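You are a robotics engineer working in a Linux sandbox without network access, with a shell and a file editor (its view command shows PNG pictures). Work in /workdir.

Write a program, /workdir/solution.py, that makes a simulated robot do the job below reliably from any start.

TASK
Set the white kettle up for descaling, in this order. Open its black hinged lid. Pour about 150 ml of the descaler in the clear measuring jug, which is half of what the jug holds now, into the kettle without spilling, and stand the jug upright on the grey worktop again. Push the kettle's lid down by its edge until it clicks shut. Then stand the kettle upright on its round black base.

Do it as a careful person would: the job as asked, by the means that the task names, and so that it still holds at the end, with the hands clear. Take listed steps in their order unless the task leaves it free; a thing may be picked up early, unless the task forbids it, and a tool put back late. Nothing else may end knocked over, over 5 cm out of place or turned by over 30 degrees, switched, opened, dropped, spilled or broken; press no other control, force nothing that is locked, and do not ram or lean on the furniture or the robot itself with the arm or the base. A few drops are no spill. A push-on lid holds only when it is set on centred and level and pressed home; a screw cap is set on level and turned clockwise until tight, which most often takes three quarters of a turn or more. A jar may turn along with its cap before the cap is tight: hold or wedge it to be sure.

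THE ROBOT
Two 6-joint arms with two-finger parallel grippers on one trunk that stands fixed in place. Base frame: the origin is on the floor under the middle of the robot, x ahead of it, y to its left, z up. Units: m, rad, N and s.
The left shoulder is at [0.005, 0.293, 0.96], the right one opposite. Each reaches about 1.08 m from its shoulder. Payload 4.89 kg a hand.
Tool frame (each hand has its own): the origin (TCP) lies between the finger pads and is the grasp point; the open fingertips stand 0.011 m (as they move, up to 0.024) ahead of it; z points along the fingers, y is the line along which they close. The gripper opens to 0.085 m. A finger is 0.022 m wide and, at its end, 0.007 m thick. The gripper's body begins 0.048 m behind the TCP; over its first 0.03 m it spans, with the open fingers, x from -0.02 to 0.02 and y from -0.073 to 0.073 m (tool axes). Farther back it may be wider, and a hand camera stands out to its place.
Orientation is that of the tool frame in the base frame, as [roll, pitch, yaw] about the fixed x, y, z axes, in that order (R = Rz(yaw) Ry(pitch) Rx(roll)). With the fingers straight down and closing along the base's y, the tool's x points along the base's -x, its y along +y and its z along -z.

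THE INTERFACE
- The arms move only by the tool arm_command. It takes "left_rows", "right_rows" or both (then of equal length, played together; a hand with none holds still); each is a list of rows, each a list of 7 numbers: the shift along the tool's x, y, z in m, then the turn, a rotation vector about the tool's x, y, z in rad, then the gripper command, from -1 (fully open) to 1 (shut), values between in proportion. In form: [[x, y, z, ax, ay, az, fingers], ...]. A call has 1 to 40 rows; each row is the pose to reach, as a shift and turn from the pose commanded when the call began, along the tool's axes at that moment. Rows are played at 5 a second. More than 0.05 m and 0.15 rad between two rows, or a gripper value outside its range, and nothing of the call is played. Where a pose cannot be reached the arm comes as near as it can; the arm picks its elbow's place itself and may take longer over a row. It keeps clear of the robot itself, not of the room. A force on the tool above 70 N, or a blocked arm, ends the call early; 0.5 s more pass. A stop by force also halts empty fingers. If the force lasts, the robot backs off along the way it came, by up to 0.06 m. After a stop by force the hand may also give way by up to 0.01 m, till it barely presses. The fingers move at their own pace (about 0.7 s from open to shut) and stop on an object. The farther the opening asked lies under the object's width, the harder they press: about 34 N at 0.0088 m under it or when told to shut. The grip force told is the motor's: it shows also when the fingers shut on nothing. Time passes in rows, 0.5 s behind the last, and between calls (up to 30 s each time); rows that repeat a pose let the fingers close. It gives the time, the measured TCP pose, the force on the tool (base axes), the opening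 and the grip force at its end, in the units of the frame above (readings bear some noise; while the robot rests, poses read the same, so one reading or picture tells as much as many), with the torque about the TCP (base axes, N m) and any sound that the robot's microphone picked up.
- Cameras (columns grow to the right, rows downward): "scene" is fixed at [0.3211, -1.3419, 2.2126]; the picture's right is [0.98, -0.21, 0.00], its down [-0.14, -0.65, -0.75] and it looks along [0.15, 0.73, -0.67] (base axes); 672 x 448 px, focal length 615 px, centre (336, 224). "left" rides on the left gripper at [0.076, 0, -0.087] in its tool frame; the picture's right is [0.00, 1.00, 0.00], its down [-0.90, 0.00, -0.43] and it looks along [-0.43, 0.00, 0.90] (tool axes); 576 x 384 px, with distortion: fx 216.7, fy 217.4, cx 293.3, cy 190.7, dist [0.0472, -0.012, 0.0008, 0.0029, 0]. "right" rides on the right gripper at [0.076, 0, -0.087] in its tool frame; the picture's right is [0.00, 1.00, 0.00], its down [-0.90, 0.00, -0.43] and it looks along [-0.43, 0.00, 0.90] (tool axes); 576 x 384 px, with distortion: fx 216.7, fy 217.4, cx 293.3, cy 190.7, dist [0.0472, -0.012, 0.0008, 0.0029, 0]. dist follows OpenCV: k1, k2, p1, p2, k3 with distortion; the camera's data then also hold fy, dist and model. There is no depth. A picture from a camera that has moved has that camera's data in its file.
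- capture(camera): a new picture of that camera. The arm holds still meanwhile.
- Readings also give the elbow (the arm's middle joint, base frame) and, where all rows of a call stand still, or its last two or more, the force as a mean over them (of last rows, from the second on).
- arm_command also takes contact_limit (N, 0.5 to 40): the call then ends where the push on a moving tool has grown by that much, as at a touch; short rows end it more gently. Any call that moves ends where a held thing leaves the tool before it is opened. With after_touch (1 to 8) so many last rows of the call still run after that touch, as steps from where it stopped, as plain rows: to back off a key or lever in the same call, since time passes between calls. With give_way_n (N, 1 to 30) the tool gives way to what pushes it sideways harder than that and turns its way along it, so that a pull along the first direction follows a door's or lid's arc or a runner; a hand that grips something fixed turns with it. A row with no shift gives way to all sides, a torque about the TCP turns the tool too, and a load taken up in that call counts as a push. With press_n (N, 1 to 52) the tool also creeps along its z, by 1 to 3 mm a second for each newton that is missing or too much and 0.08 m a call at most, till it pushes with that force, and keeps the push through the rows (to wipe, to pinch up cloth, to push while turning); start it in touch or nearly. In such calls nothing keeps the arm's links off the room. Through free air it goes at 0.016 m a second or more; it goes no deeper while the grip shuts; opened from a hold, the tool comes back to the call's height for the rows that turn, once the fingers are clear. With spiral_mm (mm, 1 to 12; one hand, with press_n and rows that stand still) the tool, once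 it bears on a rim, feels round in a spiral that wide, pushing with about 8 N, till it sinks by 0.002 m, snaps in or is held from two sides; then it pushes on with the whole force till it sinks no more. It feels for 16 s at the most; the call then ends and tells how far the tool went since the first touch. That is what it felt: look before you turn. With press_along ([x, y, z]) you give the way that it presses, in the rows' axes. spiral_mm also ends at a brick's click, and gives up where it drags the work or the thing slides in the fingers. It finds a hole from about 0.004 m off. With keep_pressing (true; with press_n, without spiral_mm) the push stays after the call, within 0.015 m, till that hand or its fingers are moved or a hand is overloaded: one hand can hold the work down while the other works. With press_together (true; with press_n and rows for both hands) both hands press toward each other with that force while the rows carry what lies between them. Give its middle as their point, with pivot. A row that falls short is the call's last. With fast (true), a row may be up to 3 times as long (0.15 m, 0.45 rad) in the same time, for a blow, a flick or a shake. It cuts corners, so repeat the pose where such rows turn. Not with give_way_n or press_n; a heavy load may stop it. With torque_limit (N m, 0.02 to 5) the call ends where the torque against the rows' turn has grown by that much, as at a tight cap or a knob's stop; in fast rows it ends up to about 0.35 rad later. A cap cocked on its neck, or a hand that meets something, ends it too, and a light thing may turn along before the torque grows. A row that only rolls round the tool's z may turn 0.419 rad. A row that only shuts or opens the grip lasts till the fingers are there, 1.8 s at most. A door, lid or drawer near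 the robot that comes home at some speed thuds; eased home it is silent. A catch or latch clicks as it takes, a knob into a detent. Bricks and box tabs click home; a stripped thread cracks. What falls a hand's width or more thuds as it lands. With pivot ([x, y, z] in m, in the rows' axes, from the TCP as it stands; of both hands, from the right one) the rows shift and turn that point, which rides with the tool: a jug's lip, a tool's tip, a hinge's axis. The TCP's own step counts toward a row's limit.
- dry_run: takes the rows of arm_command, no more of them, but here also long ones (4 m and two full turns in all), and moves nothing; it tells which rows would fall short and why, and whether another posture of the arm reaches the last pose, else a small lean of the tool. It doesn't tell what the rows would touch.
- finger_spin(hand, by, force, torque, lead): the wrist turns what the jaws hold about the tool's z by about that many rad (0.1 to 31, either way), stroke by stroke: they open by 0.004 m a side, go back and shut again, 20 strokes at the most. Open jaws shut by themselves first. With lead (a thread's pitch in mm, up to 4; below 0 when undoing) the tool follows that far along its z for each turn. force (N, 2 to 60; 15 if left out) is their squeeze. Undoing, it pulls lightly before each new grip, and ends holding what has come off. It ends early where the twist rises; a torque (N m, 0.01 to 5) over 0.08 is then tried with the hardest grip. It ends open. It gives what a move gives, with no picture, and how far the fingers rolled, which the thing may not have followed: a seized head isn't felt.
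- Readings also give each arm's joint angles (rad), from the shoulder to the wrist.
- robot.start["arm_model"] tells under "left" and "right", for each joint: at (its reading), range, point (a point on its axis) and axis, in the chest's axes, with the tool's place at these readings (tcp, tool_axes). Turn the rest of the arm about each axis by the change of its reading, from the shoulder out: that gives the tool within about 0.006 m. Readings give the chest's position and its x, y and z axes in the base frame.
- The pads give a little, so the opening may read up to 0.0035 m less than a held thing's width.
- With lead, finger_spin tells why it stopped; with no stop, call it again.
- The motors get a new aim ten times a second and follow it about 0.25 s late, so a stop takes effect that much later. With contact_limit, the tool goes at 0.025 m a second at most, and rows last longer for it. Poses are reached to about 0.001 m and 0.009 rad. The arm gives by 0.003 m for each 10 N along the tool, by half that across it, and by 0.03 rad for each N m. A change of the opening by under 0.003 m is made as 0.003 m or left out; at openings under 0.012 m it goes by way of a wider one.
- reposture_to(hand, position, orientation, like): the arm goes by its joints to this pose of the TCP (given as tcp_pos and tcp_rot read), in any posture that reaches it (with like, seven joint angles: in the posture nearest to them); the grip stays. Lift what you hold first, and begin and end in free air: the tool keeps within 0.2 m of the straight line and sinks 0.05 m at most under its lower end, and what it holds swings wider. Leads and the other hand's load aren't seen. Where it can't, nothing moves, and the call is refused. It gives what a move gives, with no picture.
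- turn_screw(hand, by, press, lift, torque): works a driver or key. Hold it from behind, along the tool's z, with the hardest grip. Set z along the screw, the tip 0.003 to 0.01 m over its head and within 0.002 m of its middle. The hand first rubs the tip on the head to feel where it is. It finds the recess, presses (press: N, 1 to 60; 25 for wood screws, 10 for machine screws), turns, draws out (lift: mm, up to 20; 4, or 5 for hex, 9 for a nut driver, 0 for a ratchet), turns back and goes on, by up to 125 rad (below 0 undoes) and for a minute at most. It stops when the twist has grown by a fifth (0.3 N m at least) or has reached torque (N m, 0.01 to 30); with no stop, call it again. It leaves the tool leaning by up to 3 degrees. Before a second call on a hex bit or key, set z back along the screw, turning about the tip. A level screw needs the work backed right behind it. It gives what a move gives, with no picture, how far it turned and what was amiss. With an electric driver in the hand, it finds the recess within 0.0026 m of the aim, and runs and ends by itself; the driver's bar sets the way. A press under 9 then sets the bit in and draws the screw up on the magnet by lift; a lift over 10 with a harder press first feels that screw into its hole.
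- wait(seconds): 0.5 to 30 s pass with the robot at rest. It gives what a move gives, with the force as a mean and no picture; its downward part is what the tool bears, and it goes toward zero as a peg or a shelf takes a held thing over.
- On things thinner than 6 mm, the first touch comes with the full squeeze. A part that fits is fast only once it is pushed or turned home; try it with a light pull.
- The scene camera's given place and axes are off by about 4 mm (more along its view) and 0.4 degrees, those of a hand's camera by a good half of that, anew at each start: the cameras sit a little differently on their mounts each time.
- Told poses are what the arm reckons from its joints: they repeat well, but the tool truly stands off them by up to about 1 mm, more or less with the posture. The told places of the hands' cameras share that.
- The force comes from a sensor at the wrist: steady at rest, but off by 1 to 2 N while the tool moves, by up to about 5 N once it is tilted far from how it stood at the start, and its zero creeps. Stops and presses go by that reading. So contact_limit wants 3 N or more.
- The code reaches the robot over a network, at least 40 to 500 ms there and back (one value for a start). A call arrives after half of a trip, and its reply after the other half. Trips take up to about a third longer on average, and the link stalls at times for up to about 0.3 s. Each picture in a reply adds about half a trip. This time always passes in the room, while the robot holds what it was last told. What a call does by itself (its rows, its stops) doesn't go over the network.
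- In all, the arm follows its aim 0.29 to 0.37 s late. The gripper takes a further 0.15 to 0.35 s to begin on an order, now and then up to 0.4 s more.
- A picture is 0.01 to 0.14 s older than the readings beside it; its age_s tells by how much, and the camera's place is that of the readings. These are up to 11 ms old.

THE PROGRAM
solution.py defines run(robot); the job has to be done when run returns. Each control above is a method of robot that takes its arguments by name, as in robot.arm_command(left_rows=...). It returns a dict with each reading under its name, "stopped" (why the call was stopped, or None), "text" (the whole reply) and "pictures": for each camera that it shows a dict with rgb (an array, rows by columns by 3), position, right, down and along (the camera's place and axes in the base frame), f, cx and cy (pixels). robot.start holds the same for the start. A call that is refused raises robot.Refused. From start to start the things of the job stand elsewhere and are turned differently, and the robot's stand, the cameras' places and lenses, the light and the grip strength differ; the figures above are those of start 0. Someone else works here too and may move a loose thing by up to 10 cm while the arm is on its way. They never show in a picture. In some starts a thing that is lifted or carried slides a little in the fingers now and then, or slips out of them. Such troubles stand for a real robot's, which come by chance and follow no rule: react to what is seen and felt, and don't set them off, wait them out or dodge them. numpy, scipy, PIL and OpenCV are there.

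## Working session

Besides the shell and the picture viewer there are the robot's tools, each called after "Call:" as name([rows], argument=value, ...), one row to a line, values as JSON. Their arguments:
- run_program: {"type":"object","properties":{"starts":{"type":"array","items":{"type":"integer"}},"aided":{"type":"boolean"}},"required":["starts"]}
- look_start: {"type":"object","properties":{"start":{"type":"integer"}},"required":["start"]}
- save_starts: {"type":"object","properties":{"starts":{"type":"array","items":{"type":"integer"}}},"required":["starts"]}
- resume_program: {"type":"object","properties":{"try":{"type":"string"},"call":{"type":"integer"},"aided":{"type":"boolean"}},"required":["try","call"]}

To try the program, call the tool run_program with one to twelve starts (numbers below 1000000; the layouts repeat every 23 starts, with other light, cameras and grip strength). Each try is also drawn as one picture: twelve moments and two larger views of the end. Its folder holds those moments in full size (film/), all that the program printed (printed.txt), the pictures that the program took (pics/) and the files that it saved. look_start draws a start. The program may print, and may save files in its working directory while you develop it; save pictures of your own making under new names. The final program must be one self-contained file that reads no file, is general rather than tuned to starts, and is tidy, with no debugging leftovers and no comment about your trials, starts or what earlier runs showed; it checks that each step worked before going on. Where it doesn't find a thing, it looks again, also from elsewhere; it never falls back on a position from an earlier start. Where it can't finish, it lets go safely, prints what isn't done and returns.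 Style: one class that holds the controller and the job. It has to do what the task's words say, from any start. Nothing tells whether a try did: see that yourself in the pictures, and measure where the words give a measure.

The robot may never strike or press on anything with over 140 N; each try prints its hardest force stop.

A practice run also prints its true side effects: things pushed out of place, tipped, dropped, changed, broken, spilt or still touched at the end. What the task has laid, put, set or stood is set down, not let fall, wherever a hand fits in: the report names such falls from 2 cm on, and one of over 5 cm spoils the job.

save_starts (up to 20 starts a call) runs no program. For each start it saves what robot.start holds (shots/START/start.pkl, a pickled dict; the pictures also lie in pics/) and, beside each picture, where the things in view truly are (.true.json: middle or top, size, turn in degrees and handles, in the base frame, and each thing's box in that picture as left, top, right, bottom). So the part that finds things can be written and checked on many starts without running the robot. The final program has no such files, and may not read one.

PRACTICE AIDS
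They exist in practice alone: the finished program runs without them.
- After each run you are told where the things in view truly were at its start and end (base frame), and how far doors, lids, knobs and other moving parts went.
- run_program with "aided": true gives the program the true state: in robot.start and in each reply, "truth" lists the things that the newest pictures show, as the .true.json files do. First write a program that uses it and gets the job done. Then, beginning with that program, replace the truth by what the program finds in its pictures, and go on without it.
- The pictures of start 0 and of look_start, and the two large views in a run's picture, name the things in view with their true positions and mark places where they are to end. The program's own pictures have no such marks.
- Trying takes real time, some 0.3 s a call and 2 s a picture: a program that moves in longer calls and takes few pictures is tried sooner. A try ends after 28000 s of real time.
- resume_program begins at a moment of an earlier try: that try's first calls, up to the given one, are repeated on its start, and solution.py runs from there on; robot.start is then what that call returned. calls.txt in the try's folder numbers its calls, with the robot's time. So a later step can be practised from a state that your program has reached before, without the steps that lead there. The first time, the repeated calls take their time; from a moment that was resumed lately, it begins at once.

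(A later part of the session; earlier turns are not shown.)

```bash
cd /workdir && ls -la . src dev runs | head -100 && cat dev/mk.sh && cat src/a_head.py
```

```text
.:
total 88
drwxr-xr-x  8 agent agent  4096 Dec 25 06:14 .
drwxr-xr-x 22 root  root   4096 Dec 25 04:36 ..
drwxr-xr-x  2 agent agent  4096 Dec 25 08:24 dev
drwxr-xr-x  2 agent agent  4096 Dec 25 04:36 pics
drwxr-xr-x 39 agent agent  4096 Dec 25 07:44 runs
drwxr-xr-x 42 agent agent  4096 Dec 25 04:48 shots
-rw-r--r--  1 agent agent 56906 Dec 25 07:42 solution.py
drwxr-xr-x  2 agent agent  4096 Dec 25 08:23 src
drwxr-xr-x  3 agent agent  4096 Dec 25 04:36 start0

dev:
total 32664
drwxr-xr-x 2 agent agent    4096 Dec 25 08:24 .
drwxr-xr-x 8 agent agent    4096 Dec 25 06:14 ..
-rw-r--r-- 1 agent agent    4723 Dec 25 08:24 aid.py
-rw-r--r-- 1 agent agent    4737 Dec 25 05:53 base.py
-rw-r--r-- 1 agent agent    3047 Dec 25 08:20 calib.py
-rw-r--r-- 1 agent agent    1688 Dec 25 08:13 camerr.py
-rw-r--r-- 1 agent agent    1552 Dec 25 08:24 cover.py
-rw-r--r-- 1 agent agent    1235 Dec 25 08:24 cover2.py
-rw-r--r-- 1 agent agent    2002 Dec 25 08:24 diag.py
-rw-r--r-- 1 agent agent    1384 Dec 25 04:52 e1.py
-rw-r--r-- 1 agent agent    1663 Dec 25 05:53 e10.py
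-rw-r--r-- 1 agent agent    2273 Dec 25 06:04 e11.py
-rw-r--r-- 1 agent agent    4221 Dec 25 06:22 e12.py
-rw-r--r-- 1 agent agent    1049 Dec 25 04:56 e2.py
-rw-r--r-- 1 agent agent    1960 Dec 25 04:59 e3.py
-rw-r--r-- 1 agent agent     765 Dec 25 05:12 e4.py
-rw-r--r-- 1 agent agent    1984 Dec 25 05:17 e5.py
-rw-r--r-- 1 agent agent     553 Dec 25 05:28 e6.py
-rw-r--r-- 1 agent agent    1229 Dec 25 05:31 e7.py
-rw-r--r-- 1 agent agent    1425 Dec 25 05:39 e8.py
-rw-r--r-- 1 agent agent    1729 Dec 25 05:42 e9.py
-rw-r--r-- 1 agent agent    2398 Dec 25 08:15 fing.py
-rw-r--r-- 1 agent agent    1118 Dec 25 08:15 fing2.py
-rw-r--r-- 1 agent agent    1816 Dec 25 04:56 geo.py
-rwxr-xr-x 1 agent agent     173 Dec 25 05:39 last.sh
-rw-r--r-- 1 agent agent     555 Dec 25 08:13 logs.py
-rw-r--r-- 1 agent agent 3890171 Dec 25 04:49 m_left0.png
-rw-r--r-- 1 agent agent 3804893 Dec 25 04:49 m_left1.png
-rw-r--r-- 1 agent agent 3919679 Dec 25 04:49 m_right0.png
-rw-r--r-- 1 agent agent 4096528 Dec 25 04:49 m_right1.png
-rw-r--r-- 1 agent agent 6099711 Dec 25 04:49 m_scene0.png
-rw-r--r-- 1 agent agent 6303012 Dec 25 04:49 m_scene1.png
-rwxr-xr-x 1 agent agent     228 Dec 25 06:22 mk.sh
-rw-r--r-- 1 agent agent    2256 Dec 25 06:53 mock.py
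-rw-r--r-- 1 agent agent    1124 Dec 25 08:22 model.json
-rw-r--r-- 1 agent agent    2729 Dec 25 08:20 model.py
-rw-r--r-- 1 agent agent     917 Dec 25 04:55 mont.py
-rw-r--r-- 1 agent agent 2949656 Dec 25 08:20 o.png
-rw-r--r-- 1 agent agent 2209463 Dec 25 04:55 o2.png
-rw-r--r-- 1 agent agent    2179 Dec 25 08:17 sol.py
-rw-r--r-- 1 agent agent     862 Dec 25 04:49 table.py
-rw-r--r-- 1 agent agent     877 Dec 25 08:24 tgauge.py
-rw-r--r-- 1 agent agent    1702 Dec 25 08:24 tsearch.py
-rw-r--r-- 1 agent agent    1689 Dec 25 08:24 x1.py

runs:
total 156
drwxr-xr-x 39 agent agent 4096 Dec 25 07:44 .
drwxr-xr-x  8 agent agent 4096 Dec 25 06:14 ..
drwxr-xr-x  3 agent agent 4096 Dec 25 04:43 002_start1
drwxr-xr-x  4 agent agent 4096 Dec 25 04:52 004_start0
drwxr-xr-x  4 agent agent 4096 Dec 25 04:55 005_start0
drwxr-xr-x  4 agent agent 4096 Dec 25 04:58 006_start0
drwxr-xr-x  4 agent agent 4096 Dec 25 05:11 007_start0
drwxr-xr-x  4 agent agent 4096 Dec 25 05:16 008_start0
drwxr-xr-x  4 agent agent 4096 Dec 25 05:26 009_start0
drwxr-xr-x  4 agent agent 4096 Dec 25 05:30 010_start0
drwxr-xr-x  4 agent agent 4096 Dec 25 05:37 011_start0
drwxr-xr-x  4 agent agent 4096 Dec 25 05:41 012_start1
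drwxr-xr-x  4 agent agent 4096 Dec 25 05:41 012_start2
drwxr-xr-x  4 agent agent 4096 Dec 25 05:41 012_start3
drwxr-xr-x  4 agent agent 4096 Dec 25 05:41 012_start4
drwxr-xr-x  4 agent agent 4096 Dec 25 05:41 012_start5
drwxr-xr-x  4 agent agent 4096 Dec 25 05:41 012_start6
drwxr-xr-x  4 agent agent 4096 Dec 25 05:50 013_start1
drwxr-xr-x  4 agent agent 4096 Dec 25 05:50 013_start2
drwxr-xr-x  4 agent agent 4096 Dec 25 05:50 013_start3
drwxr-xr-x  4 agent agent 4096 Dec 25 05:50 013_start6
drwxr-xr-x  4 agent agent 4096 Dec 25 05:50 013_start7
drwxr-xr-x  4 agent agent 4096 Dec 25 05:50 013_start9
drwxr-xr-x  4 agent agent 4096 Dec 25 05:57 014_start0
drwxr-xr-x  4 agent agent 4096 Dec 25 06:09 015_start0
drwxr-xr-x  4 agent agent 4096 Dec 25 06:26 016_start9
drwxr-xr-x  4 agent agent 4096 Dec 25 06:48 017_start9
drwxr-xr-x  4 agent agent 4096 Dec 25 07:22 018_start0
drwxr-xr-x  4 agent agent 4096 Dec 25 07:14 018_start1
drwxr-xr-x  4 agent agent 4096 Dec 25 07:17 018_start2
drwxr-xr-x  4 agent agent 4096 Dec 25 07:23 018_start3
drwxr-xr-x  4 agent agent 4096 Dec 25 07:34 018_start6
drwxr-xr-x  4 agent agent 4096 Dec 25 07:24 018_start9
drwxr-xr-x  4 agent agent 4096 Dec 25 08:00 019_start0
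drwxr-xr-x  4 agent agent 4096 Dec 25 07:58 019_start1
drwxr-xr-x  4 agent agent 4096 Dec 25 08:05 019_start2
drwxr-xr-x  4 agent agent 4096 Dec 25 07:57 019_start3
drwxr-xr-x  4 agent agent 4096 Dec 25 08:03 019_start6
drwxr-xr-x  4 agent agent 4096 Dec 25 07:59 019_start9
#!/bin/bash
# build solution.py from the parts and the named dev files
cd /workdir; cat src/*.py > solution.py; for f in "$@"; do cat dev/$f.py >> solution.py; done; python3 -c "import ast;ast.parse(open('solution.py').read())"
"""Set the kettle up for descaling: open its lid, pour in descaler, shut the lid, stand it on its base.

Poses are 4 x 4 matrices in the base frame. A thing's own frame has its origin under its axis,
z up and x toward its handle.
"""
import contextlib
import itertools

import cv2
import numpy as np
from scipy.interpolate import PchipInterpolator
from scipy.ndimage import map_coordinates, maximum_filter
from scipy.spatial.distance import cdist
from scipy.spatial.transform import Rotation

X, Y, Z = np.eye(3)
DEG = np.pi / 180
HANDS = ("right", "left")
SIDE = {"left": 1, "right": -1}
OTHER = {"left": "right", "right": "left"}
FULL_GAP = 0.0853
UPPER_ARM, FOREARM, WRIST_OFFSET, WRIST_LINK, HAND_LENGTH = 0.425, 0.392, 0.134, 0.1, 0.242
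CAMERA = np.array([0.076, 0.0, -0.087])

WORKTOP_Z = 0.91
WORKTOP_DEPTH, WORKTOP_WIDTH = 0.609, 0.576
HINGE = np.array([0.0585, 0.0, 0.199])
KNOB = np.array([-0.016, 0.0, 0.2235])
LID_OPEN = 82 * DEG
KETTLE_BAR = 0.1215
JUG_LIP = np.array([-0.072, 0.0, 0.145])
JUG_GRIP = np.array([0.075, 0.0, 0.105])
JUG_FLOOR, JUG_INSIDE, JUG_FLARE, JUG_WEIR = 0.003, 0.0475, 0.069, 0.061
MEASURE = 150.0
AMOUNTS = np.arange(40.0, 450.0, 2.0)
BASE_SEAT = 0.017
KETTLE_LIFT = 0.045
JAW_ROLL = 28 * DEG
LIKENESS = {"worktop": 0.3, "lid": 0.25, "kettle": 0.28, "jug": 0.36, "base": 0.35}
NOISE = 0.8, 0.02
CHANCE = {"sharp": 0.1, "wide": 0.25}
SLANTS = (30 * DEG,)

inv = np.linalg.inv
Trouble = RuntimeError


def unit(v):
    return v / np.linalg.norm(v, axis=-1, keepdims=True)


def dot(a, b):
    return np.sum(a * b, axis=-1)


def wrap(angle):
    return (angle + np.pi) % (2 * np.pi) - np.pi


def heading(angle):
    return np.stack([np.cos(angle), np.sin(angle), np.zeros_like(angle)], -1)


def pose(position, rotation=np.eye(3)):
    result = np.eye(4)
    result[:3, :3], result[:3, 3] = rotation, position
    return result


def frame(position, z, x):
    """The pose whose z axis is z and whose x axis lies as near to x as it can."""
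    z = unit(z)
    x = unit(x - z * (x @ z))
    return pose(position, np.stack([x, np.cross(z, x), z], 1))


def turn(axis, angle, about=np.zeros(3)):
    rotation = Rotation.from_rotvec(axis * angle).as_matrix()
    return pose(about - rotation @ about, rotation)


def standing(x, y, yaw, height=0.0):
    return pose([x, y, WORKTOP_Z + height]) @ turn(Z, yaw)


def yaw_of(place):
    return np.arctan2(place[1, 0], place[0, 0])


def tilt_of(place):
    return np.arccos(np.clip(place[2, 2], -1, 1))


def moved(place, points):
    return points @ np.swapaxes(place[..., :3, :3], -1, -2) + place[..., None, :3, 3]


def apart(a, b):
    """Distance and angle between two poses."""
    return np.linalg.norm(a[:3, 3] - b[:3, 3]), Rotation.from_matrix(a[:3, :3].T @ b[:3, :3]).magnitude()


def through(places, step=0.03, angle=0.12):
    """Poses along straight lines through the given ones, at most step and angle apart."""
    result = [places[0]]
    for a, b in zip(places, places[1:]):
        spin = Rotation.from_matrix(a[:3, :3].T @ b[:3, :3]).as_rotvec()
        shift = b[:3, 3] - a[:3, 3]
        count = max(1, int(np.ceil(max(np.linalg.norm(shift) / step, np.linalg.norm(spin) / angle))))
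        shares = np.arange(1, count + 1)[:, None] / count
        for share, rotation in zip(shares, Rotation.from_rotvec(shares * spin).as_matrix()):
            result.append(pose(a[:3, 3] + share * shift, a[:3, :3] @ rotation))
    return np.array(result)


def ring(radius, height, count, start=0.0, stop=2 * np.pi):
    angles = start + (stop - start) * (np.arange(count) + 0.5) / count
    return heading(angles) * radius + height * Z


def stroke(points, normal, half=(1e-4, 1e-4), sides=(0,), dark=False, facing=False, taper=0.0, weight=1.0):
    """Samples of a bar along a flat curve, a row each, whose edges show in a picture.

    half: its half widths in the curve's plane and along the normal. sides: 1 and -1 for both edges,
    0 for the outer one. dark: it is darker than what lies behind. facing: it shows only on the side
    turned to the eye. taper: by what share it widens per metre.
    """
    middles, tangents = (points[1:] + points[:-1]) / 2, unit(np.diff(points, axis=0))
    rows = np.hstack([middles, tangents, np.cross(tangents, normal), normal + 0 * middles])
    extras = [np.broadcast_arrays(*half, side, dark, facing, taper, weight, rows[:, 0])[:-1] for side in sides]
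    return np.vstack([np.column_stack([rows, *extra]) for extra in extras])


def loop(radius, height, count, spout=(0, 0)):
    """A closed level curve round z; spout gives what its radius gains, at steps of 10 degrees from -x."""
    angles = np.linspace(-np.pi, np.pi, count + 1)
    gain = np.interp(np.pi - np.abs(angles), np.arange(len(spout)) * 10 * DEG, spout)
    return heading(angles) * (radius + gain)[:, None] + height * Z


def bend(corners, count):
    """A smooth curve in the xz plane through these (x, z)."""
    lengths = np.append(0, np.cumsum(np.linalg.norm(np.diff(corners, axis=0), axis=1)))
    return np.insert(PchipInterpolator(lengths, corners)(np.linspace(0, lengths[-1], count + 1)), 1, 0, axis=1)


def wall(radius, flare, low, high, count):
    """The two edges of an upright cone."""
    heights = np.linspace(low, high, count + 1)
    radii = radius + flare * (heights[1:] + heights[:-1]) / 2
    return stroke(np.outer(heights, Z), Y, (radii, radii), (1, -1), taper=flare / radii)


def lid_outline(angle):
    swing, edge = turn(Y, angle, HINGE), np.maximum(loop(0.052, 0.1988, 36), [-0.0396, -1, -1])
    return np.vstack([stroke(moved(swing, edge), swing[:3, 2], (0.006, 0.0032), dark=True),
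                      stroke(moved(swing, loop(0.0075, 0.222, 10) - 0.016 * X), swing[:3, 2], (0.004, 0.004), weight=0.5)])


BACK = pose(-0.075 * Z)
JUG_LIFT = pose(0.11 * Z)

FINGERS = np.vstack([stroke(np.linspace((x, sign * y1, z1), (x, sign * y2, z2), 6) / 1000, X, sides=(1,))
                     for sign in (1, -1) for x, y1, z1, y2, z2 in [
                         (11.7, 72.9, -51.6, 74.2, -40), (11.7, 72.7, -35.8, 68.8, -34.2), (5.2, 68.5, -31.8, 62.7, -29.6),
                         (4.2, 58.3, -19.8, 58.2, 1.8), (-12.8, 43.6, 9.2, 43.7, -23.9), (17.7, 29.9, -48.4, 20.6, -59.3),
                         (18.2, 12.9, -53, 7.6, -53.1), (9.2, 49.5, 9.7, 44.9, 9.7)]])
WORKTOP_EDGES = [stroke(np.linspace(start, end, 38), Z, sides=(1,), dark=True)
                 for start, end in [(0.5 * Y, 0 * Y), (0 * X, 0.45 * X)]]
LID = {angle: lid_outline(angle) for angle in (0.0, LID_OPEN)}
ROUND_PARTS = {
    "kettle": np.vstack([wall(0.078, -0.098, 0.012, 0.18, 14),
                         stroke(loop(0.079, 0.008, 40), Z, (0.002, 0.006), (1, -1), dark=True, facing=True, weight=0.7)]),
    "jug": np.vstack([wall(0.05, 0.069, 0.004, 0.13, 14), stroke(loop(0.0486, 0.0028, 36), Z, (0.002, 0.002), facing=True)]),
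    "base": stroke(loop(0.0858, 0.012, 48), Z, (0.0052, 0.0128), dark=True)}
RIMS = {
    "kettle": stroke(loop(0.058, 0.1955, 48, (0.025, 0.017, 0.006, 0.003, 0.002, 0)), Z, (0.002, 0.002), dark=True),
    "jug": stroke(loop(0.059, 0.145, 48, (0.0115, 0.0088, 0.0022, 0.0005, 0)), Z, (0.001, 0.0006), (1, -1), weight=0.5)}
HANDLES = {
    "kettle": np.vstack([
        stroke(bend([(0.066, 0.178), (0.095, 0.179), (0.117, 0.16), (0.12, 0.119), (0.122, 0.069), (0.111, 0.048),
                     (0.082, 0.04)], 22), Y, (0.011, 0.011), (1, -1), dark=True),
        stroke(np.outer(np.linspace(0.104, 0.126, 4), heading(-61.4 * DEG)) + 0.0214 * Z, Z, (0.013, 0.005), (1, -1), dark=True)]),
    "jug": stroke(bend([(0.062, 0.135), (0.079, 0.136), (0.091, 0.129), (0.0954, 0.12), (0.0925, 0.037)], 16),
                  Y, (0.006, 0.0098), (1, -1))}
```

```bash
cd /workdir && cat src/b_arm.py src/c_motion.py
```

```text
class KettleJob:
    """The two-arm controller and the job that it does."""

    def __init__(self, robot):
        self.robot = robot
        self.readings = dict(robot.start)
        self.aim = {hand: self.tool(hand) for hand in HANDS}
        self.fingers = {hand: -1.0 for hand in HANDS}
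        self.heard = ""
        self.corner = None
        self.place = {}
        self.lid = 0.0
        self.load = {}
        self.reserved = {}
        self.parked = {}
        for hand in HANDS:
            _, centres, radii = self.arm_balls(hand, self.inverse(hand, self.rest_pose(hand)[None]), FULL_GAP)
            self.parked[hand] = centres[0], radii
        self.mount = {hand: self.find_mount(hand, robot.start["pictures"][hand]) for hand in HANDS}
        self.full = None
        self.left = 2 * MEASURE

    # ---- Arm geometry ----

    @staticmethod
    def inverse(hand, tools):
        """Joint angles (elbow up, hand under the wrist) for tool poses; NaN where out of reach."""
        side = SIDE[hand]
        along, across = tools[:, :3, 2], tools[:, :3, 0]
        wrist = tools[:, :3, 3] - HAND_LENGTH * along - [0.06, side * 0.42, 0.96]
        with np.errstate(invalid="ignore", divide="ignore"):
            swing = np.arctan2(wrist[:, 1], wrist[:, 0]) + side * np.arcsin(WRIST_OFFSET / np.hypot(*wrist[:, :2].T))
            out = heading(swing)
            inward = -side * np.cross(Z, out)
            yaw = np.arccos(np.clip(dot(inward, along), -1, 1))
            normal = (inward * np.cos(yaw)[:, None] - along) / np.sin(yaw)[:, None]
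            pitch = np.arctan2(dot(normal, out), normal[:, 2])
            link = out * np.cos(pitch)[:, None] - np.sin(pitch)[:, None] * Z
            reach, rise = dot(wrist - WRIST_LINK * link, out), (wrist - WRIST_LINK * link)[:, 2]
            elbow = np.arccos((reach ** 2 + rise ** 2 - UPPER_ARM ** 2 - FOREARM ** 2) / (2 * UPPER_ARM * FOREARM))
            lift = np.arctan2(reach, rise) - np.arctan2(FOREARM * np.sin(elbow), UPPER_ARM + FOREARM * np.cos(elbow))
            bend = wrap(lift + elbow - pitch - 1.8) + 1.8
            roll = np.arctan2(side * dot(np.cross(link, across), along), -dot(link, across))
        return np.stack([-side * swing, lift, elbow, bend, yaw, roll], 1)

    @staticmethod
    def forward(hand, joints):
        """Tool poses, and the centres and radii of balls that cover the arm, for joint angles."""
        side = SIDE[hand]
        _, lift, elbow, bend, yaw, roll = joints.T[:, :, None]
        out = heading(-side * joints[:, 0])
        inward = -side * np.cross(Z, out)
        root = np.array([0.06, side * 0.42, 0.96]) + 0 * out
        middle = root + UPPER_ARM * (out * np.sin(lift) + Z * np.cos(lift))
        first = middle + FOREARM * (out * np.sin(lift + elbow) + Z * np.cos(lift + elbow))
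        pitch = lift + elbow - bend
        link, normal = out * np.cos(pitch) - Z * np.sin(pitch), out * np.sin(pitch) + Z * np.cos(pitch)
        second = first + WRIST_OFFSET * inward
        wrist = second + WRIST_LINK * link
        along = inward * np.cos(yaw) - normal * np.sin(yaw)
        across = side * np.cross(along, link) * np.sin(roll) - link * np.cos(roll)
        tools = np.tile(np.eye(4), (len(joints), 1, 1))
        tools[:, :3] = np.stack([across, np.cross(along, across), along, wrist + HAND_LENGTH * along], 2)
        balls = [(root + (middle - root) * k / 5 + 0.138 * inward, 0.068) for k in range(6)] + [(middle, 0.068)]
        balls += [(middle + (first - middle) * k / 7, 0.05) for k in range(1, 8)]
        balls += [(centre, 0.052) for centre in (first + 0.06 * inward, second - 0.02 * link, second + 0.04 * link,
                                                 wrist - 0.02 * along, wrist + 0.03 * along, wrist + 0.075 * along)]
        return tools, np.stack([centre for centre, _ in balls], 1), np.array([radius for _, radius in balls])

    @staticmethod
    def hand_balls(gap):
        """Balls (x, y, z, radius) that cover the gripper and its camera; the first six are the fingers'."""
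        fingers = [(0, gap / 2 + 0.005, 0.007, 0.012), (0, gap / 2 + 0.008, -0.012, 0.013),
                   (0, gap / 2 + 0.017, -0.035, 0.019), (0, 0.05, -0.075, 0.025), (0.08, 0.018, -0.102, 0.028)]
        pairs = [(x, sign * y, z, radius) for x, y, z, radius in fingers for sign in (1, -1)]
        return np.array(pairs + [(0, 0, -0.088, 0.04), (0, 0, -0.125, 0.042), (0.05, 0, -0.13, 0.025),
                                 (-0.045, 0, -0.13, 0.02)])

    # ---- Clearance ----

    def columns(self, name):
        """Upright cylinders (x, y, radius, bottom, top) that cover a standing thing."""
        parts = {
            "kettle": [(0, 0, 0.078, 0, 0.07), (0, 0, 0.072, 0.07, 0.13), (0, 0, 0.066, 0.13, 0.209),
                       (-0.016, 0, 0.012, 0.2, 0.228), (-0.063, 0, 0.02, 0.16, 0.2), (0.121, 0, 0.015, 0.035, 0.19),
                       (0.097, 0, 0.015, 0.035, 0.192), (0.075, 0, 0.015, 0.035, 0.192), (0.05, -0.092, 0.02, 0, 0.032)],
            "jug": [(0, 0, 0.061, 0, 0.146), (-0.054, 0, 0.019, 0.11, 0.146), (0.072, 0, 0.014, 0.12, 0.144),
                    (0.091, 0, 0.014, 0.035, 0.144)],
            "base": [(0, 0, 0.09, 0, 0.023)]}[name]
        if name == "kettle" and self.lid > 0.5:
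            parts += [(0.052, 0.018 * k, 0.016, 0.2, 0.303 - 0.003 * k * k) for k in range(-3, 4)]
            parts += [(0.068, 0, 0.014, 0.26, 0.29)]
        parts, place = np.array(parts), self.place[name]
        centres = moved(place, parts[:, :3] * [1, 1, 0])
        return np.column_stack([centres[:, :2], parts[:, 2], parts[:, 3:] + place[2, 3]])

    @staticmethod
    def hull(name):
        """Points on the outside of a thing, in its own frame."""
        if name == "jug":
            return np.vstack([ring(0.05 + 0.069 * z, z, 14) for z in (0, 0.05, 0.1, 0.145)]
                             + [JUG_LIP, (0.102, 0, 0.035), (0.102, 0, 0.09), (0.102, 0, 0.14)])
        return np.vstack([ring(0.078 - 0.092 * z, z, 16) for z in (0, 0.06, 0.13, 0.2)]
                         + [(-0.081, 0, 0.196), (0.048, -0.124, 0.02), (0.079, -0.107, 0.02)]
                         + [(0.137, y, z) for y in (-0.012, 0.012) for z in (0.05, 0.11, 0.17)])

    def room_distance(self, points, worktop=True):
        """Distance of points from the furniture and what stands about, placed from the worktop's near right corner."""
        if self.corner is None or "kettle" not in self.place:
            return np.minimum(np.maximum(points[..., 2] - 1.17, 0.25 - points[..., 0]), 0.74 - points[..., 0])
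        x, y = self.corner
        back = max(x + WORKTOP_DEPTH, self.place["base"][0, 3] + 0.108 if "base" in self.place else 0)
        boxes = [(back, -2, 0, 2, 2, 3), (back - 0.21, -2, 1.42, 2, y + 0.064, 3), (back - 0.2, -2, 0, 2, y - 0.066, 1.1),
                 (back - 0.28, y + 0.754, 0, 2, 2, 1.25), (-1, -0.15, 0, 0.1, 0.15, 1.0)]
        boxes = np.array(boxes + [(0.22, -2, 0, 2, 2, WORKTOP_Z)] * worktop)
        outside = np.maximum(boxes[:, :3] - points[..., None, :], points[..., None, :] - boxes[:, 3:])
        distance = (np.linalg.norm(np.maximum(outside, 0), axis=-1) + np.minimum(outside.max(-1), 0)).min(-1)
        clutter = np.array([(x + 0.385, y + 0.486, 0.08, 0, 0.98), (x + 0.553, y + 0.53, 0.04, 0, 1.14),
                            (back, y + 0.325, 0.035, 1.02, 1.12)])
        return np.minimum(distance, self.column_distance(points, clutter))

    @staticmethod
    def column_distance(points, columns):
        x, y, z = (points[..., k, None] for k in range(3))
        wide = np.hypot(x - columns[:, 0], y - columns[:, 1]) - columns[:, 2]
        high = np.maximum(columns[:, 3] - z, z - columns[:, 4])
        return (np.hypot(np.maximum(wide, 0), np.maximum(high, 0)) + np.minimum(np.maximum(wide, high), 0)).min(-1)

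    def arm_balls(self, hand, joints, gap):
        """Tool poses, and the centres and radii of the balls of the arm followed by those of its hand."""
        tools, centres, radii = self.forward(hand, joints)
        balls = self.hand_balls(gap)
        return tools, np.concatenate([centres, moved(tools, balls[:, :3])], 1), np.append(radii, balls[:, 3])

    @contextlib.contextmanager
    def supposing(self, lid=None, **places):
        """Lets plans be tried with the lid or things placed otherwise."""
        kept = self.place, self.lid
        self.place, self.lid = {**self.place, **places}, self.lid if lid is None else lid
        yield
        self.place, self.lid = kept

    def clearance(self, hand, joints, gap=FULL_GAP, near=None, load=None, alone=False):
        """The least room around an arm at these joint angles.

        The gripper and its load may come close to the thing named by near. With alone, the other
        arm is taken to be parked.
        """
        tools, centres, radii = self.arm_balls(hand, joints, gap)
        room = [self.room_distance(centres[:, 4:]) - radii[4:]]
        carried = {name for name, _ in self.load.values()} | {load[0] if load else None}
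        points = moved(tools @ load[1], self.hull(load[0])) if load else None
        for name in set(self.place) - carried:
            free = self.column_distance(centres, self.columns(name)) - radii
            room.append(free[:, :20] if name == near else free)
            if load and name != near:
                room.append(self.column_distance(points, self.columns(name)))
        if load:
            room.append(self.room_distance(points, worktop=False))
        spread = np.linalg.norm(centres[:, 20:, None] - centres[:, None, :13], axis=-1)
        room.append(spread - radii[20:, None] - radii[:13])
        others, sizes = self.parked[OTHER[hand]] if alone else self.occupied(OTHER[hand])
        room.append(cdist(centres.reshape(-1, 3), others).reshape(len(centres), len(radii), -1) - radii[:, None] - sizes - 0.01)
        return min(free.min() for free in room)

    def occupied(self, hand):
        """Balls that cover an arm and its load as it stands, and wherever it is about to go."""
        tools, centres, radii = self.arm_balls(hand, np.vstack([self.joints(hand), *self.reserved.get(hand, ())]), FULL_GAP)
        if hand in self.load:
            name, grip = self.load[hand]
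            points = moved(tools @ grip, self.hull(name)[::2])
            centres, radii = np.concatenate([centres, points], 1), np.append(radii, np.full(points.shape[1], 0.02))
        return centres.reshape(-1, 3), np.tile(radii, len(tools))

    @staticmethod
    def slack(joints):
        """How far (rad) a run of joint angles keeps from the joints' ends and from awkward postures."""
        if not np.isfinite(joints).all() or np.abs(np.diff(joints, axis=0)).max(initial=0) > 0.6:
            return -1.0
        low, high = np.array([[-1.6, -1.3, 0.25, -1.0, 0.2, -3.0], [1.6, 1.8, 2.75, 4.6, 2.9, 3.0]])
        return min((joints - low).min(), (high - joints).min())

    def ease(self, hand, poses, alone=True, **options):
        """A score from 0 to 2 for the room and reach along these tool poses; -1 where they can't be made."""
        joints = self.inverse(hand, np.asarray(poses))
        slack = self.slack(joints)
        room = self.clearance(hand, joints, alone=alone, **options) if slack >= 0 else 0
        return -1.0 if room < 0.004 else 2 * min(room / 0.025, slack / 0.25, 1)

    # ---- Motion ----

    def note(self, reply):
        self.readings.update(reply)
        self.heard += "".join(line for line in reply["text"].splitlines() if line.startswith("heard"))
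        return reply

    def tool(self, hand):
        rotation = Rotation.from_euler("xyz", self.readings[hand + "_tcp_rot"]).as_matrix()
        return pose(self.readings[hand + "_tcp_pos"], rotation)

    def joints(self, hand):
        return np.delete(self.readings[hand + "_joint angles"], 2)

    def gap(self, hand):
        return self.readings[hand + "_finger_gap"]

    def force(self, hand):
        return np.array(self.readings[hand + "_contact_force"])

    def follow(self, hand, poses, step=0.04, angle=0.13, touch=None):
        """Moves the tool through poses. With touch (N) it ends at a contact; the result tells whether it did."""
        path = through([self.aim[hand], *poses], step, angle)[1:]
        for part in np.array_split(path, (len(path) + 39) // 40):
            steps = inv(self.aim[hand]) @ part
            rows = np.column_stack([steps[:, :3, 3], Rotation.from_matrix(steps[:, :3, :3]).as_rotvec(),
                                    np.full(len(part), self.fingers[hand])])
            limit = {"contact_limit": touch} if touch else {}
            stopped = self.note(self.robot.arm_command(**{hand + "_rows": rows.tolist()}, **limit))["stopped"]
            if touch and stopped and "as much as was asked" in stopped:
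                line = through([self.aim[hand], *part], 0.0005)
                self.aim[hand] = line[np.linalg.norm(line[:, :3, 3] - self.tool(hand)[:3, 3], axis=1).argmin()]
                return True
            distance, twist = apart(part[-1], self.tool(hand))
            self.aim[hand] = part[-1]
            if stopped or distance > 0.015 or twist > 0.15:
                self.aim[hand] = self.tool(hand)
                if stopped and "left the tool" in stopped:
                    self.load.pop(hand, None)
                raise Trouble(f"the {hand} arm didn't get there: {stopped or 'it fell short'}")
        return False

    def set_gap(self, gap, hand):
        """Sets the opening that the next rows ask for."""
        self.fingers[hand] = float(np.clip(1 - 2 * gap / FULL_GAP, -1, 1))

    def jaws(self, hand, gap):
        self.set_gap(gap, hand)
        self.follow(hand, [self.aim[hand]])

    def pause(self, seconds):
        self.note(self.robot.wait(seconds=seconds))

    def route(self, hand, goal):
        """Tool poses on a free way to the goal, straight in the joints or by way of poses in between."""
        start, end = self.inverse(hand, np.array([self.aim[hand], goal]))
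        lift, drop = self.inverse(hand, pose(0.1 * Z) @ np.array([self.aim[hand], goal]))
        rest = self.inverse(hand, self.rest_pose(hand)[None])[0]
        random = np.random.default_rng(0)
        detours = [[], [drop], [lift], [lift, drop], [rest], [lift, rest, drop]]
        detours += [[(start + end) / 2 + random.normal(0, 0.35, 6)] for _ in range(60)]
        detours += [[start + random.normal(0, 0.25, 6), end + random.normal(0, 0.25, 6)] for _ in range(200)]
        options = dict(gap=FULL_GAP, load=self.load.get(hand))
        room = min(self.clearance(hand, np.array([start, end]), **options) - 0.004, 0.025)
        for detour in detours:
            stops = np.array([start, *detour, end])
            if min(self.slack(stop[None]) for stop in stops[1:]) < 0 or not np.isfinite(start).all():
                continue
            legs = []
            for a, b in zip(stops, stops[1:]):
                tools = self.forward(hand, np.linspace(a, b, 9))[0]
                distance, twist = np.sum([apart(*pair) for pair in zip(tools, tools[1:])], 0)
                legs.append(np.linspace(a, b, 2 + int(max(distance / 0.04, twist / 0.13)))[1:])
            if self.clearance(hand, np.vstack(legs), **options) >= room:
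                return self.forward(hand, np.vstack(legs))[0]
        raise Trouble(f"no free way for the {hand} arm")

    def travel(self, hand, goal, gap=FULL_GAP):
        """Takes an empty hand to the goal."""
        self.set_gap(gap, hand)
        if max(apart(self.aim[hand], goal)) > 1e-4:
            self.follow(hand, self.route(hand, goal), 0.049, 0.148)

    @staticmethod
    def rest_pose(hand):
        return frame(np.array([0.32, SIDE[hand] * 0.58, 1.32]), -Z, -X)

    def park(self, hand):
        self.travel(hand, self.rest_pose(hand))

    @staticmethod
    def viewpoint(target, bearing, elevation, distance, roll):
        """The tool pose whose camera looks at the target from there, keeping it clear of the fingers."""
        sight = -(heading(bearing) * np.cos(elevation) + Z * np.sin(elevation))
        up = turn(sight, roll)[:3, :3] @ (Z * np.cos(elevation) - heading(bearing) * np.sin(elevation))
        return frame(target - distance * sight, sight, up) @ turn(Y, 13 * DEG) @ pose(-CAMERA)

    def plan_view(self, hands, target, bearings, elevations, distances, sights=()):
        """The hand and tool pose for a picture of the target; earlier choices and a free sight count for more."""
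        options = []
        for hand in hands:
            now = self.joints(hand)
            choices = itertools.product(enumerate(bearings), enumerate(elevations), enumerate(distances))
            for (i, bearing), (j, elevation), (k, distance) in choices:
                tools = np.array([self.viewpoint(target, bearing, elevation * DEG, distance, roll)
                                  for roll in np.arange(6) * 60 * DEG])
                cost = 0.5 * i / len(bearings) + 0.2 * j + 0.2 * k
                if len(sights):
                    eye = moved(tools[0], CAMERA[None])[0]
                    balls = self.occupied(OTHER[hand]) if OTHER[hand] in self.load else None
                    cost += 3 * (1 - self.in_sight(eye, sights, balls).mean())
                for tool, joints in zip(tools, self.inverse(hand, tools)):
                    way = cost + 0.05 * np.abs(joints - now).max()
                    if self.slack(joints[None]) > 0.05 and 10 - way > self.best(options)[0]:
                        ease = self.ease(hand, [tool], alone=OTHER[hand] not in self.load, gap=FULL_GAP)
                        if ease > 1:
                            options.append((8 + ease - way, (hand, tool)))
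        return self.best(options)

    @staticmethod
    def behind_kettle(eye, points):
        """Which points the kettle's body hides from the eye, all in the kettle's frame."""
        rays = points - eye + 1e-9
        bottom, top = -eye[..., 2] / rays[..., 2], (0.197 - eye[..., 2]) / rays[..., 2]
        low, high = np.maximum(np.minimum(bottom, top), 0), np.minimum(np.maximum(bottom, top), 1)
        nearest = -dot(rays[..., :2], eye[..., :2]) / dot(rays[..., :2], rays[..., :2])
        hidden = False
        for share in low, np.clip(nearest, low, high):
            x, y, z = np.moveaxis(eye + rays * share[..., None], -1, 0)
            hidden = hidden | (np.hypot(x, y) < 0.075 - 0.092 * z)
        return hidden & (low < high)

    def in_sight(self, eye, points, balls=None):
        """Which points are not hidden from the eye by the kettle's body or by these balls."""
        local = moved(inv(self.where("kettle")), np.vstack([eye, points]))
        free = ~self.behind_kettle(local[0], local[1:])
        if balls is not None:
            rays, centres = points - eye, balls[0] - eye
            shares = np.clip(rays @ centres.T / dot(rays, rays)[:, None], 0, 1)
            free &= (np.linalg.norm(shares[..., None] * rays[:, None] - centres, axis=-1) > balls[1]).all(1)
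        return free

    def where(self, name):
        """A thing's pose, standing or in a hand; None where it isn't known."""
        for hand, (held, grip) in self.load.items():
            if held == name:
                return self.aim[hand] @ grip
        return self.place.get(name)

    def look(self, hands, target, bearings, elevations, distances, sights=()):
        """Takes a hand to a good viewpoint, and gives it with its picture."""
        hand, tool = self.need(self.plan_view(hands, target, bearings, elevations, distances, sights), "look from there")
        if OTHER[hand] not in self.load:
            self.park(OTHER[hand])
        self.travel(hand, tool)
        return hand, self.snap(hand)

    @staticmethod
    def need(plan, purpose):
        if plan[0] < 0:
            raise Trouble("no way to " + purpose)
        return plan[1]
```

```bash
cd /workdir && cat src/d_plan.py
```

```text
    # ---- Plans: each gives a score, below zero where there is no way, and the choices that earn it ----

    @staticmethod
    def best(options):
        """The (score, choice) with the highest score."""
        return max(options, key=lambda option: option[0], default=(-1.0, None))

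    @staticmethod
    def less(score, cost):
        return score if score < 0 else max(score - cost, 0.0)

    def knob_poses(self, grip):
        """Poses to come in on the lid's knob, to swing it open about the hinge, and to draw back."""
        swing = np.array([self.place["kettle"] @ turn(Y, angle, HINGE) @ grip for angle in np.linspace(0, LID_OPEN - DEG, 24)])
        return through([swing[0] @ BACK, swing[0]], 0.015), swing, through([swing[-1], swing[-1] @ BACK], 0.015)

    def plan_opening(self):
        """The hand and its grip on the knob."""
        options = []
        for bearing, lean in [(0, 20), (0, 35), (45, 35), (-45, 35), (80, 35), (-80, 35)]:
            cost = abs(bearing) / 150 + (lean - 20) / 50
            for hand, flip in itertools.product(HANDS, (-1, 1)):
                slant = turn(Z, bearing * DEG, KNOB) @ turn(Y, -lean * DEG, KNOB)
                grip = pose(0.002 * Z) @ slant @ frame(KNOB + (0.0075 + lean / 6000) * Z, -Z, flip * X)
                ease = self.ease(hand, np.vstack(self.knob_poses(grip)), gap=0.06, near="kettle")
                options.append((self.less(ease, cost), (hand, grip)))
            if self.best(options)[0] >= 2 - cost:
                break
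        return self.best(options)

    def push_poses(self, flip, lean):
        """Poses to come behind the open lid's edge, either side of the knob, to follow the edge down and to press it."""
        def at(angle):
            edge = HINGE + turn(Y, angle)[:3, :3] @ [-0.094, 0, 0.005]
            tool = turn(Y, -15 * DEG + (lean + 15 * DEG) * angle / LID_OPEN) @ frame(np.zeros(3), -Z, flip * X)
            return self.place["kettle"] @ pose(edge + 0.011 * flip * tool[:3, 0] - 0.02 * tool[:3, 2]) @ tool
        arc = np.array([at(angle) for angle in np.linspace(LID_OPEN, 7 * DEG, 20)])
        behind = pose(0.022 * self.place["kettle"][:3, 0]) @ arc[0]
        return through([pose(0.04 * Z) @ behind, behind, arc[0]], 0.015), arc, through([arc[-1], at(-5 * DEG)], 0.004)

    def plan_shutting(self):
        """The hand, its flip and its lean behind the lid."""
        return self.best((self.less(self.ease(hand, np.vstack(self.push_poses(flip, lean * DEG)), gap=0.04, near="kettle"),
                                    abs(lean - 10) / 100), (hand, flip, lean * DEG))
                         for hand, flip, lean in itertools.product(HANDS, (-1, 1), (10, -15)))

    def pouring(self, side, tilt):
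        """The jug's pose at a tilt, pouring into the kettle from the given compass side, clear of the open lid."""
        kettle = self.place["kettle"]
        reach = np.interp(tilt / DEG, [0, 45], [0.125, 0.015])
        height = np.interp(tilt / DEG, [45, 68], [0.257, 0.232])
        x, y = kettle[:2, 3] - kettle[:2, 0] * np.interp(abs(wrap(side - yaw_of(kettle))) / DEG, [90, 140], [0.033, 0])
        return standing(x, y, side) @ pose([reach, 0, height]) @ turn(Y, -tilt) @ pose(-JUG_LIP)

    def round_kettle(self, start, goal, bulge, extra_turn):
        """Upright poses of a carried thing from start to goal, on a curve round the kettle."""
        centre = self.place["kettle"][:3, 3] * [1, 1, 0]
        a, b, share = start[:3, 3] - centre, goal[:3, 3] - centre, np.linspace(0, 1, 17)
        bearing = np.arctan2(a[1], a[0])
        bearings = bearing + share * wrap(np.arctan2(b[1], b[0]) - bearing)
        radii = np.hypot(*a[:2]) * (1 - share) + np.hypot(*b[:2]) * share + bulge * np.sin(np.pi * share)
        points = centre + heading(bearings) * radii[:, None] + np.outer(a[2] * (1 - share) + b[2] * share, Z)
        yaws = yaw_of(start) + share * (wrap(yaw_of(goal) - yaw_of(start)) + extra_turn)
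        return np.array([pose(point) @ turn(Z, yaw) for point, yaw in zip(points, yaws)])

    def plan_jug_carry(self, hand, grip, start, goal, alone=True):
        """The jug's poses between two places in the air."""
        long_way = -2 * np.pi * np.sign(wrap(yaw_of(goal) - yaw_of(start)))
        options = []
        for extra_turn, bulge in itertools.product((0, long_way), (0, 0.05, 0.1)):
            path = self.round_kettle(start, goal, bulge, extra_turn)
            ease = self.ease(hand, path @ grip, alone, gap=0.05, load=("jug", inv(grip)))
            options.append((self.less(ease, bulge + 0.05 * abs(extra_turn)), path))
            if ease > 1.8:
                break
        return self.best(options)

    def plan_pouring_side(self, hand, grip, start):
        """The side of the kettle from which the jug, now in the air at start, is poured."""
        spout, options, found = yaw_of(self.place["kettle"]) + np.pi, [], (-1.0, None)
        for side in spout + np.arange(-90, 91, 15) * DEG:
            poses = [self.pouring(side, tilt) @ grip for tilt in np.linspace(0, 74 * DEG, 12)]
            ease = self.ease(hand, poses, gap=0.05, near="kettle", load=("jug", inv(grip)))
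            cost = 0.5 * np.linalg.norm(self.pouring(side, 0)[:2, 3] - start[:2, 3]) + 0.15 * (side - spout) ** 2
            options.append((self.less(ease, cost), ease, cost, side))
        for hope, ease, cost, side in sorted(options, reverse=True):
            if hope > found[0]:
                carry, _ = self.plan_jug_carry(hand, grip, start, self.pouring(side, 0))
                found = self.best([found, (self.less(min(ease, carry), cost), side)])
        return found

    def plan_pouring(self):
        """The hand and its grip on the jug: one finger inside the back wall, the other outside the handle."""
        jug, options = self.place["jug"], []
        for hand, flip in itertools.product(HANDS, (1, -1)):
            grip = frame(JUG_GRIP, -Z - 0.06 * X, flip * Y)
            ease = self.ease(hand, through([jug @ grip, JUG_LIFT @ jug @ grip]), gap=0.07, near="jug")
            if ease > self.best(options)[0]:
                options.append((min(ease, self.plan_pouring_side(hand, grip, JUG_LIFT @ jug)[0]), (hand, grip)))
        return self.best(options)

    def plan_return(self, hand):
        """The held jug's poses on the way to a free place at or near the one it came from, and that place."""
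        grip, now, home, (x, y) = inv(self.load[hand][1]), self.where("jug"), self.place["jug"], self.corner
        if apart(now, home)[0] < 0.04:
            return 2.0, (np.array([pose(0.025 * Z) @ home] * 17), home)
        start = standing(*now[:2, 3], yaw_of(now), JUG_LIFT[2, 3])
        shifts = [np.zeros(3)] + [length * heading(bearing * DEG) for length in (0.04, 0.08, 0.14) for bearing in range(0, 360, 45)]
        options = []
        for cost, shift, spin in sorted((8 * np.linalg.norm(shift) + 0.3 * abs(spin), tuple(shift), spin)
                                        for shift in shifts for spin in np.arange(-3, 4) * 50 * DEG):
            goal = standing(*(home[:2, 3] + shift[:2]), yaw_of(home) + spin)
            if self.best(options)[0] > 1.2 - cost:
                break
            if any(shift) and not (goal[0, 3] > x + 0.085 and y + 0.08 < goal[1, 3] < y + WORKTOP_WIDTH - 0.075):
                continue
            ease = self.ease(hand, through([goal @ grip, JUG_LIFT @ goal @ grip]), False, gap=0.07, load=self.load[hand])
            if ease >= 0:
                carry, path = self.plan_jug_carry(hand, grip, start, JUG_LIFT @ goal, alone=False)
                options.append((self.less(min(ease, carry), cost), (path, goal)))
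        return self.best(options)

    def kettle_path(self, start, spin):
        """Poses of the kettle from where it is, low over the worktop, to above its base, turned by spin."""
        a, b = start[:2, 3], self.place["base"][:2, 3]
        return np.array([standing(*(a + (b - a) * share), yaw_of(start) + spin * min(1, 1.25 * share), KETTLE_LIFT)
                         for share in np.linspace(0, 1, 11)])

    def plan_kettle_spin(self, hand, grip, start):
        """The turn with which the kettle in this grip is carried to its base."""
        found = -1.0, None
        for spin in sorted(np.arange(-160, 161, 20) * DEG, key=abs):
            cost = 0.15 * abs(spin)
            if 2 - cost > found[0]:
                path = self.kettle_path(start, spin)
                ease = self.ease(hand, path @ grip, gap=0.045, near="base", load=("kettle", inv(grip)))
                if ease - cost > found[0]:
                    seated = pose((BASE_SEAT - KETTLE_LIFT) * Z) @ path[-1]
                    with self.supposing(kettle=seated):
                        leave = self.ease(hand, through([seated @ grip, seated @ grip @ BACK]), gap=0.064, near="kettle")
                    found = self.best([found, (self.less(min(ease, leave), cost), spin)])
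        return found

    def plan_carrying(self):
        """The hand and its grip on the kettle: jaws rolled across the handle's bar, so that their edges take the weight."""
        kettle, options = self.place["kettle"], []
        for slant, hand, way, flip in itertools.product(SLANTS, HANDS, (1, -1), (1, -1)):
            along, up = way * Y * np.cos(slant) - Z * np.sin(slant), Z * np.cos(slant) + way * Y * np.sin(slant)
            grip = frame(np.array([KETTLE_BAR, 0, 0.12]) + 0.003 * along, along, flip * (up * np.cos(JAW_ROLL) + X * np.sin(JAW_ROLL)))
            ease = self.ease(hand, through([kettle @ grip @ BACK, kettle @ grip]), gap=0.064, near="kettle")
            if ease > self.best(options)[0]:
                options.append((min(ease, self.plan_kettle_spin(hand, grip, kettle)[0]), (hand, grip)))
        return self.best(options)

    def plan_sliding(self, path):
        """The hand and its grip on the handle's top with which the kettle is slid along these poses."""
        options = []
        for hand, flip in itertools.product(HANDS, (1,) if self.lid else (1, -1)):
            bar = np.array([0.098, 0, 0.185])
            grip = turn(Y, 30 * DEG if self.lid else 0, bar) @ frame(bar, -Z, flip * X)
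            ease = self.ease(hand, path @ grip, gap=0.05, near="base", load=("kettle", inv(grip)))
            for end in path[0], path[-1]:
                with self.supposing(kettle=end):
                    ease = ease if ease < 0 else min(ease, self.ease(hand, [end @ grip @ BACK], gap=0.05, near="kettle"))
            options.append((ease, (hand, grip)))
        return self.best(options)

    def plan_shift(self, steps):
        """Poses along which to slide the kettle so that the steps, given as (plan, lid angle), become easy."""
        kettle, (x, y) = self.place["kettle"], self.corner

        def rate(place, bar):
            score = 2.0
            for plan, lid in steps:
                if score > bar:
                    with self.supposing(kettle=place, lid=lid):
                        score = min(score, plan()[0])
            return score

        found = rate(kettle, -1), None
        shifts = [np.zeros(3)] + [length * heading(bearing * DEG) for length in (0.05, 0.1, 0.15) for bearing in range(0, 360, 60)]
        moves = [(0.2 + 0.12 * abs(spin) + 3 * np.linalg.norm(shift), spin, tuple(shift))
                 for spin in np.arange(-180, 181, 20) * DEG for shift in shifts]
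        for cost, spin, shift in sorted(moves)[1:]:
            goal = kettle[:3, 3] + shift
            if found[0] > 0.9 or found[0] > 2 - cost:
                break
            if any(shift) and not (goal[0] > x + 0.093 and goal[1] > y + 0.085 and np.linalg.norm(goal - self.place["base"][:3, 3]) > 0.23):
                continue
            path = np.array([pose(share * np.array(shift)) @ kettle @ turn(Z, share * spin) for share in np.linspace(0, 1, 13)])
            slide = self.plan_sliding(path)[0]
            if slide >= 0:
                found = self.best([found, (self.less(min(slide + 1, rate(path[-1], max(found[0], 0) + cost)), cost), path)])
        return found
```

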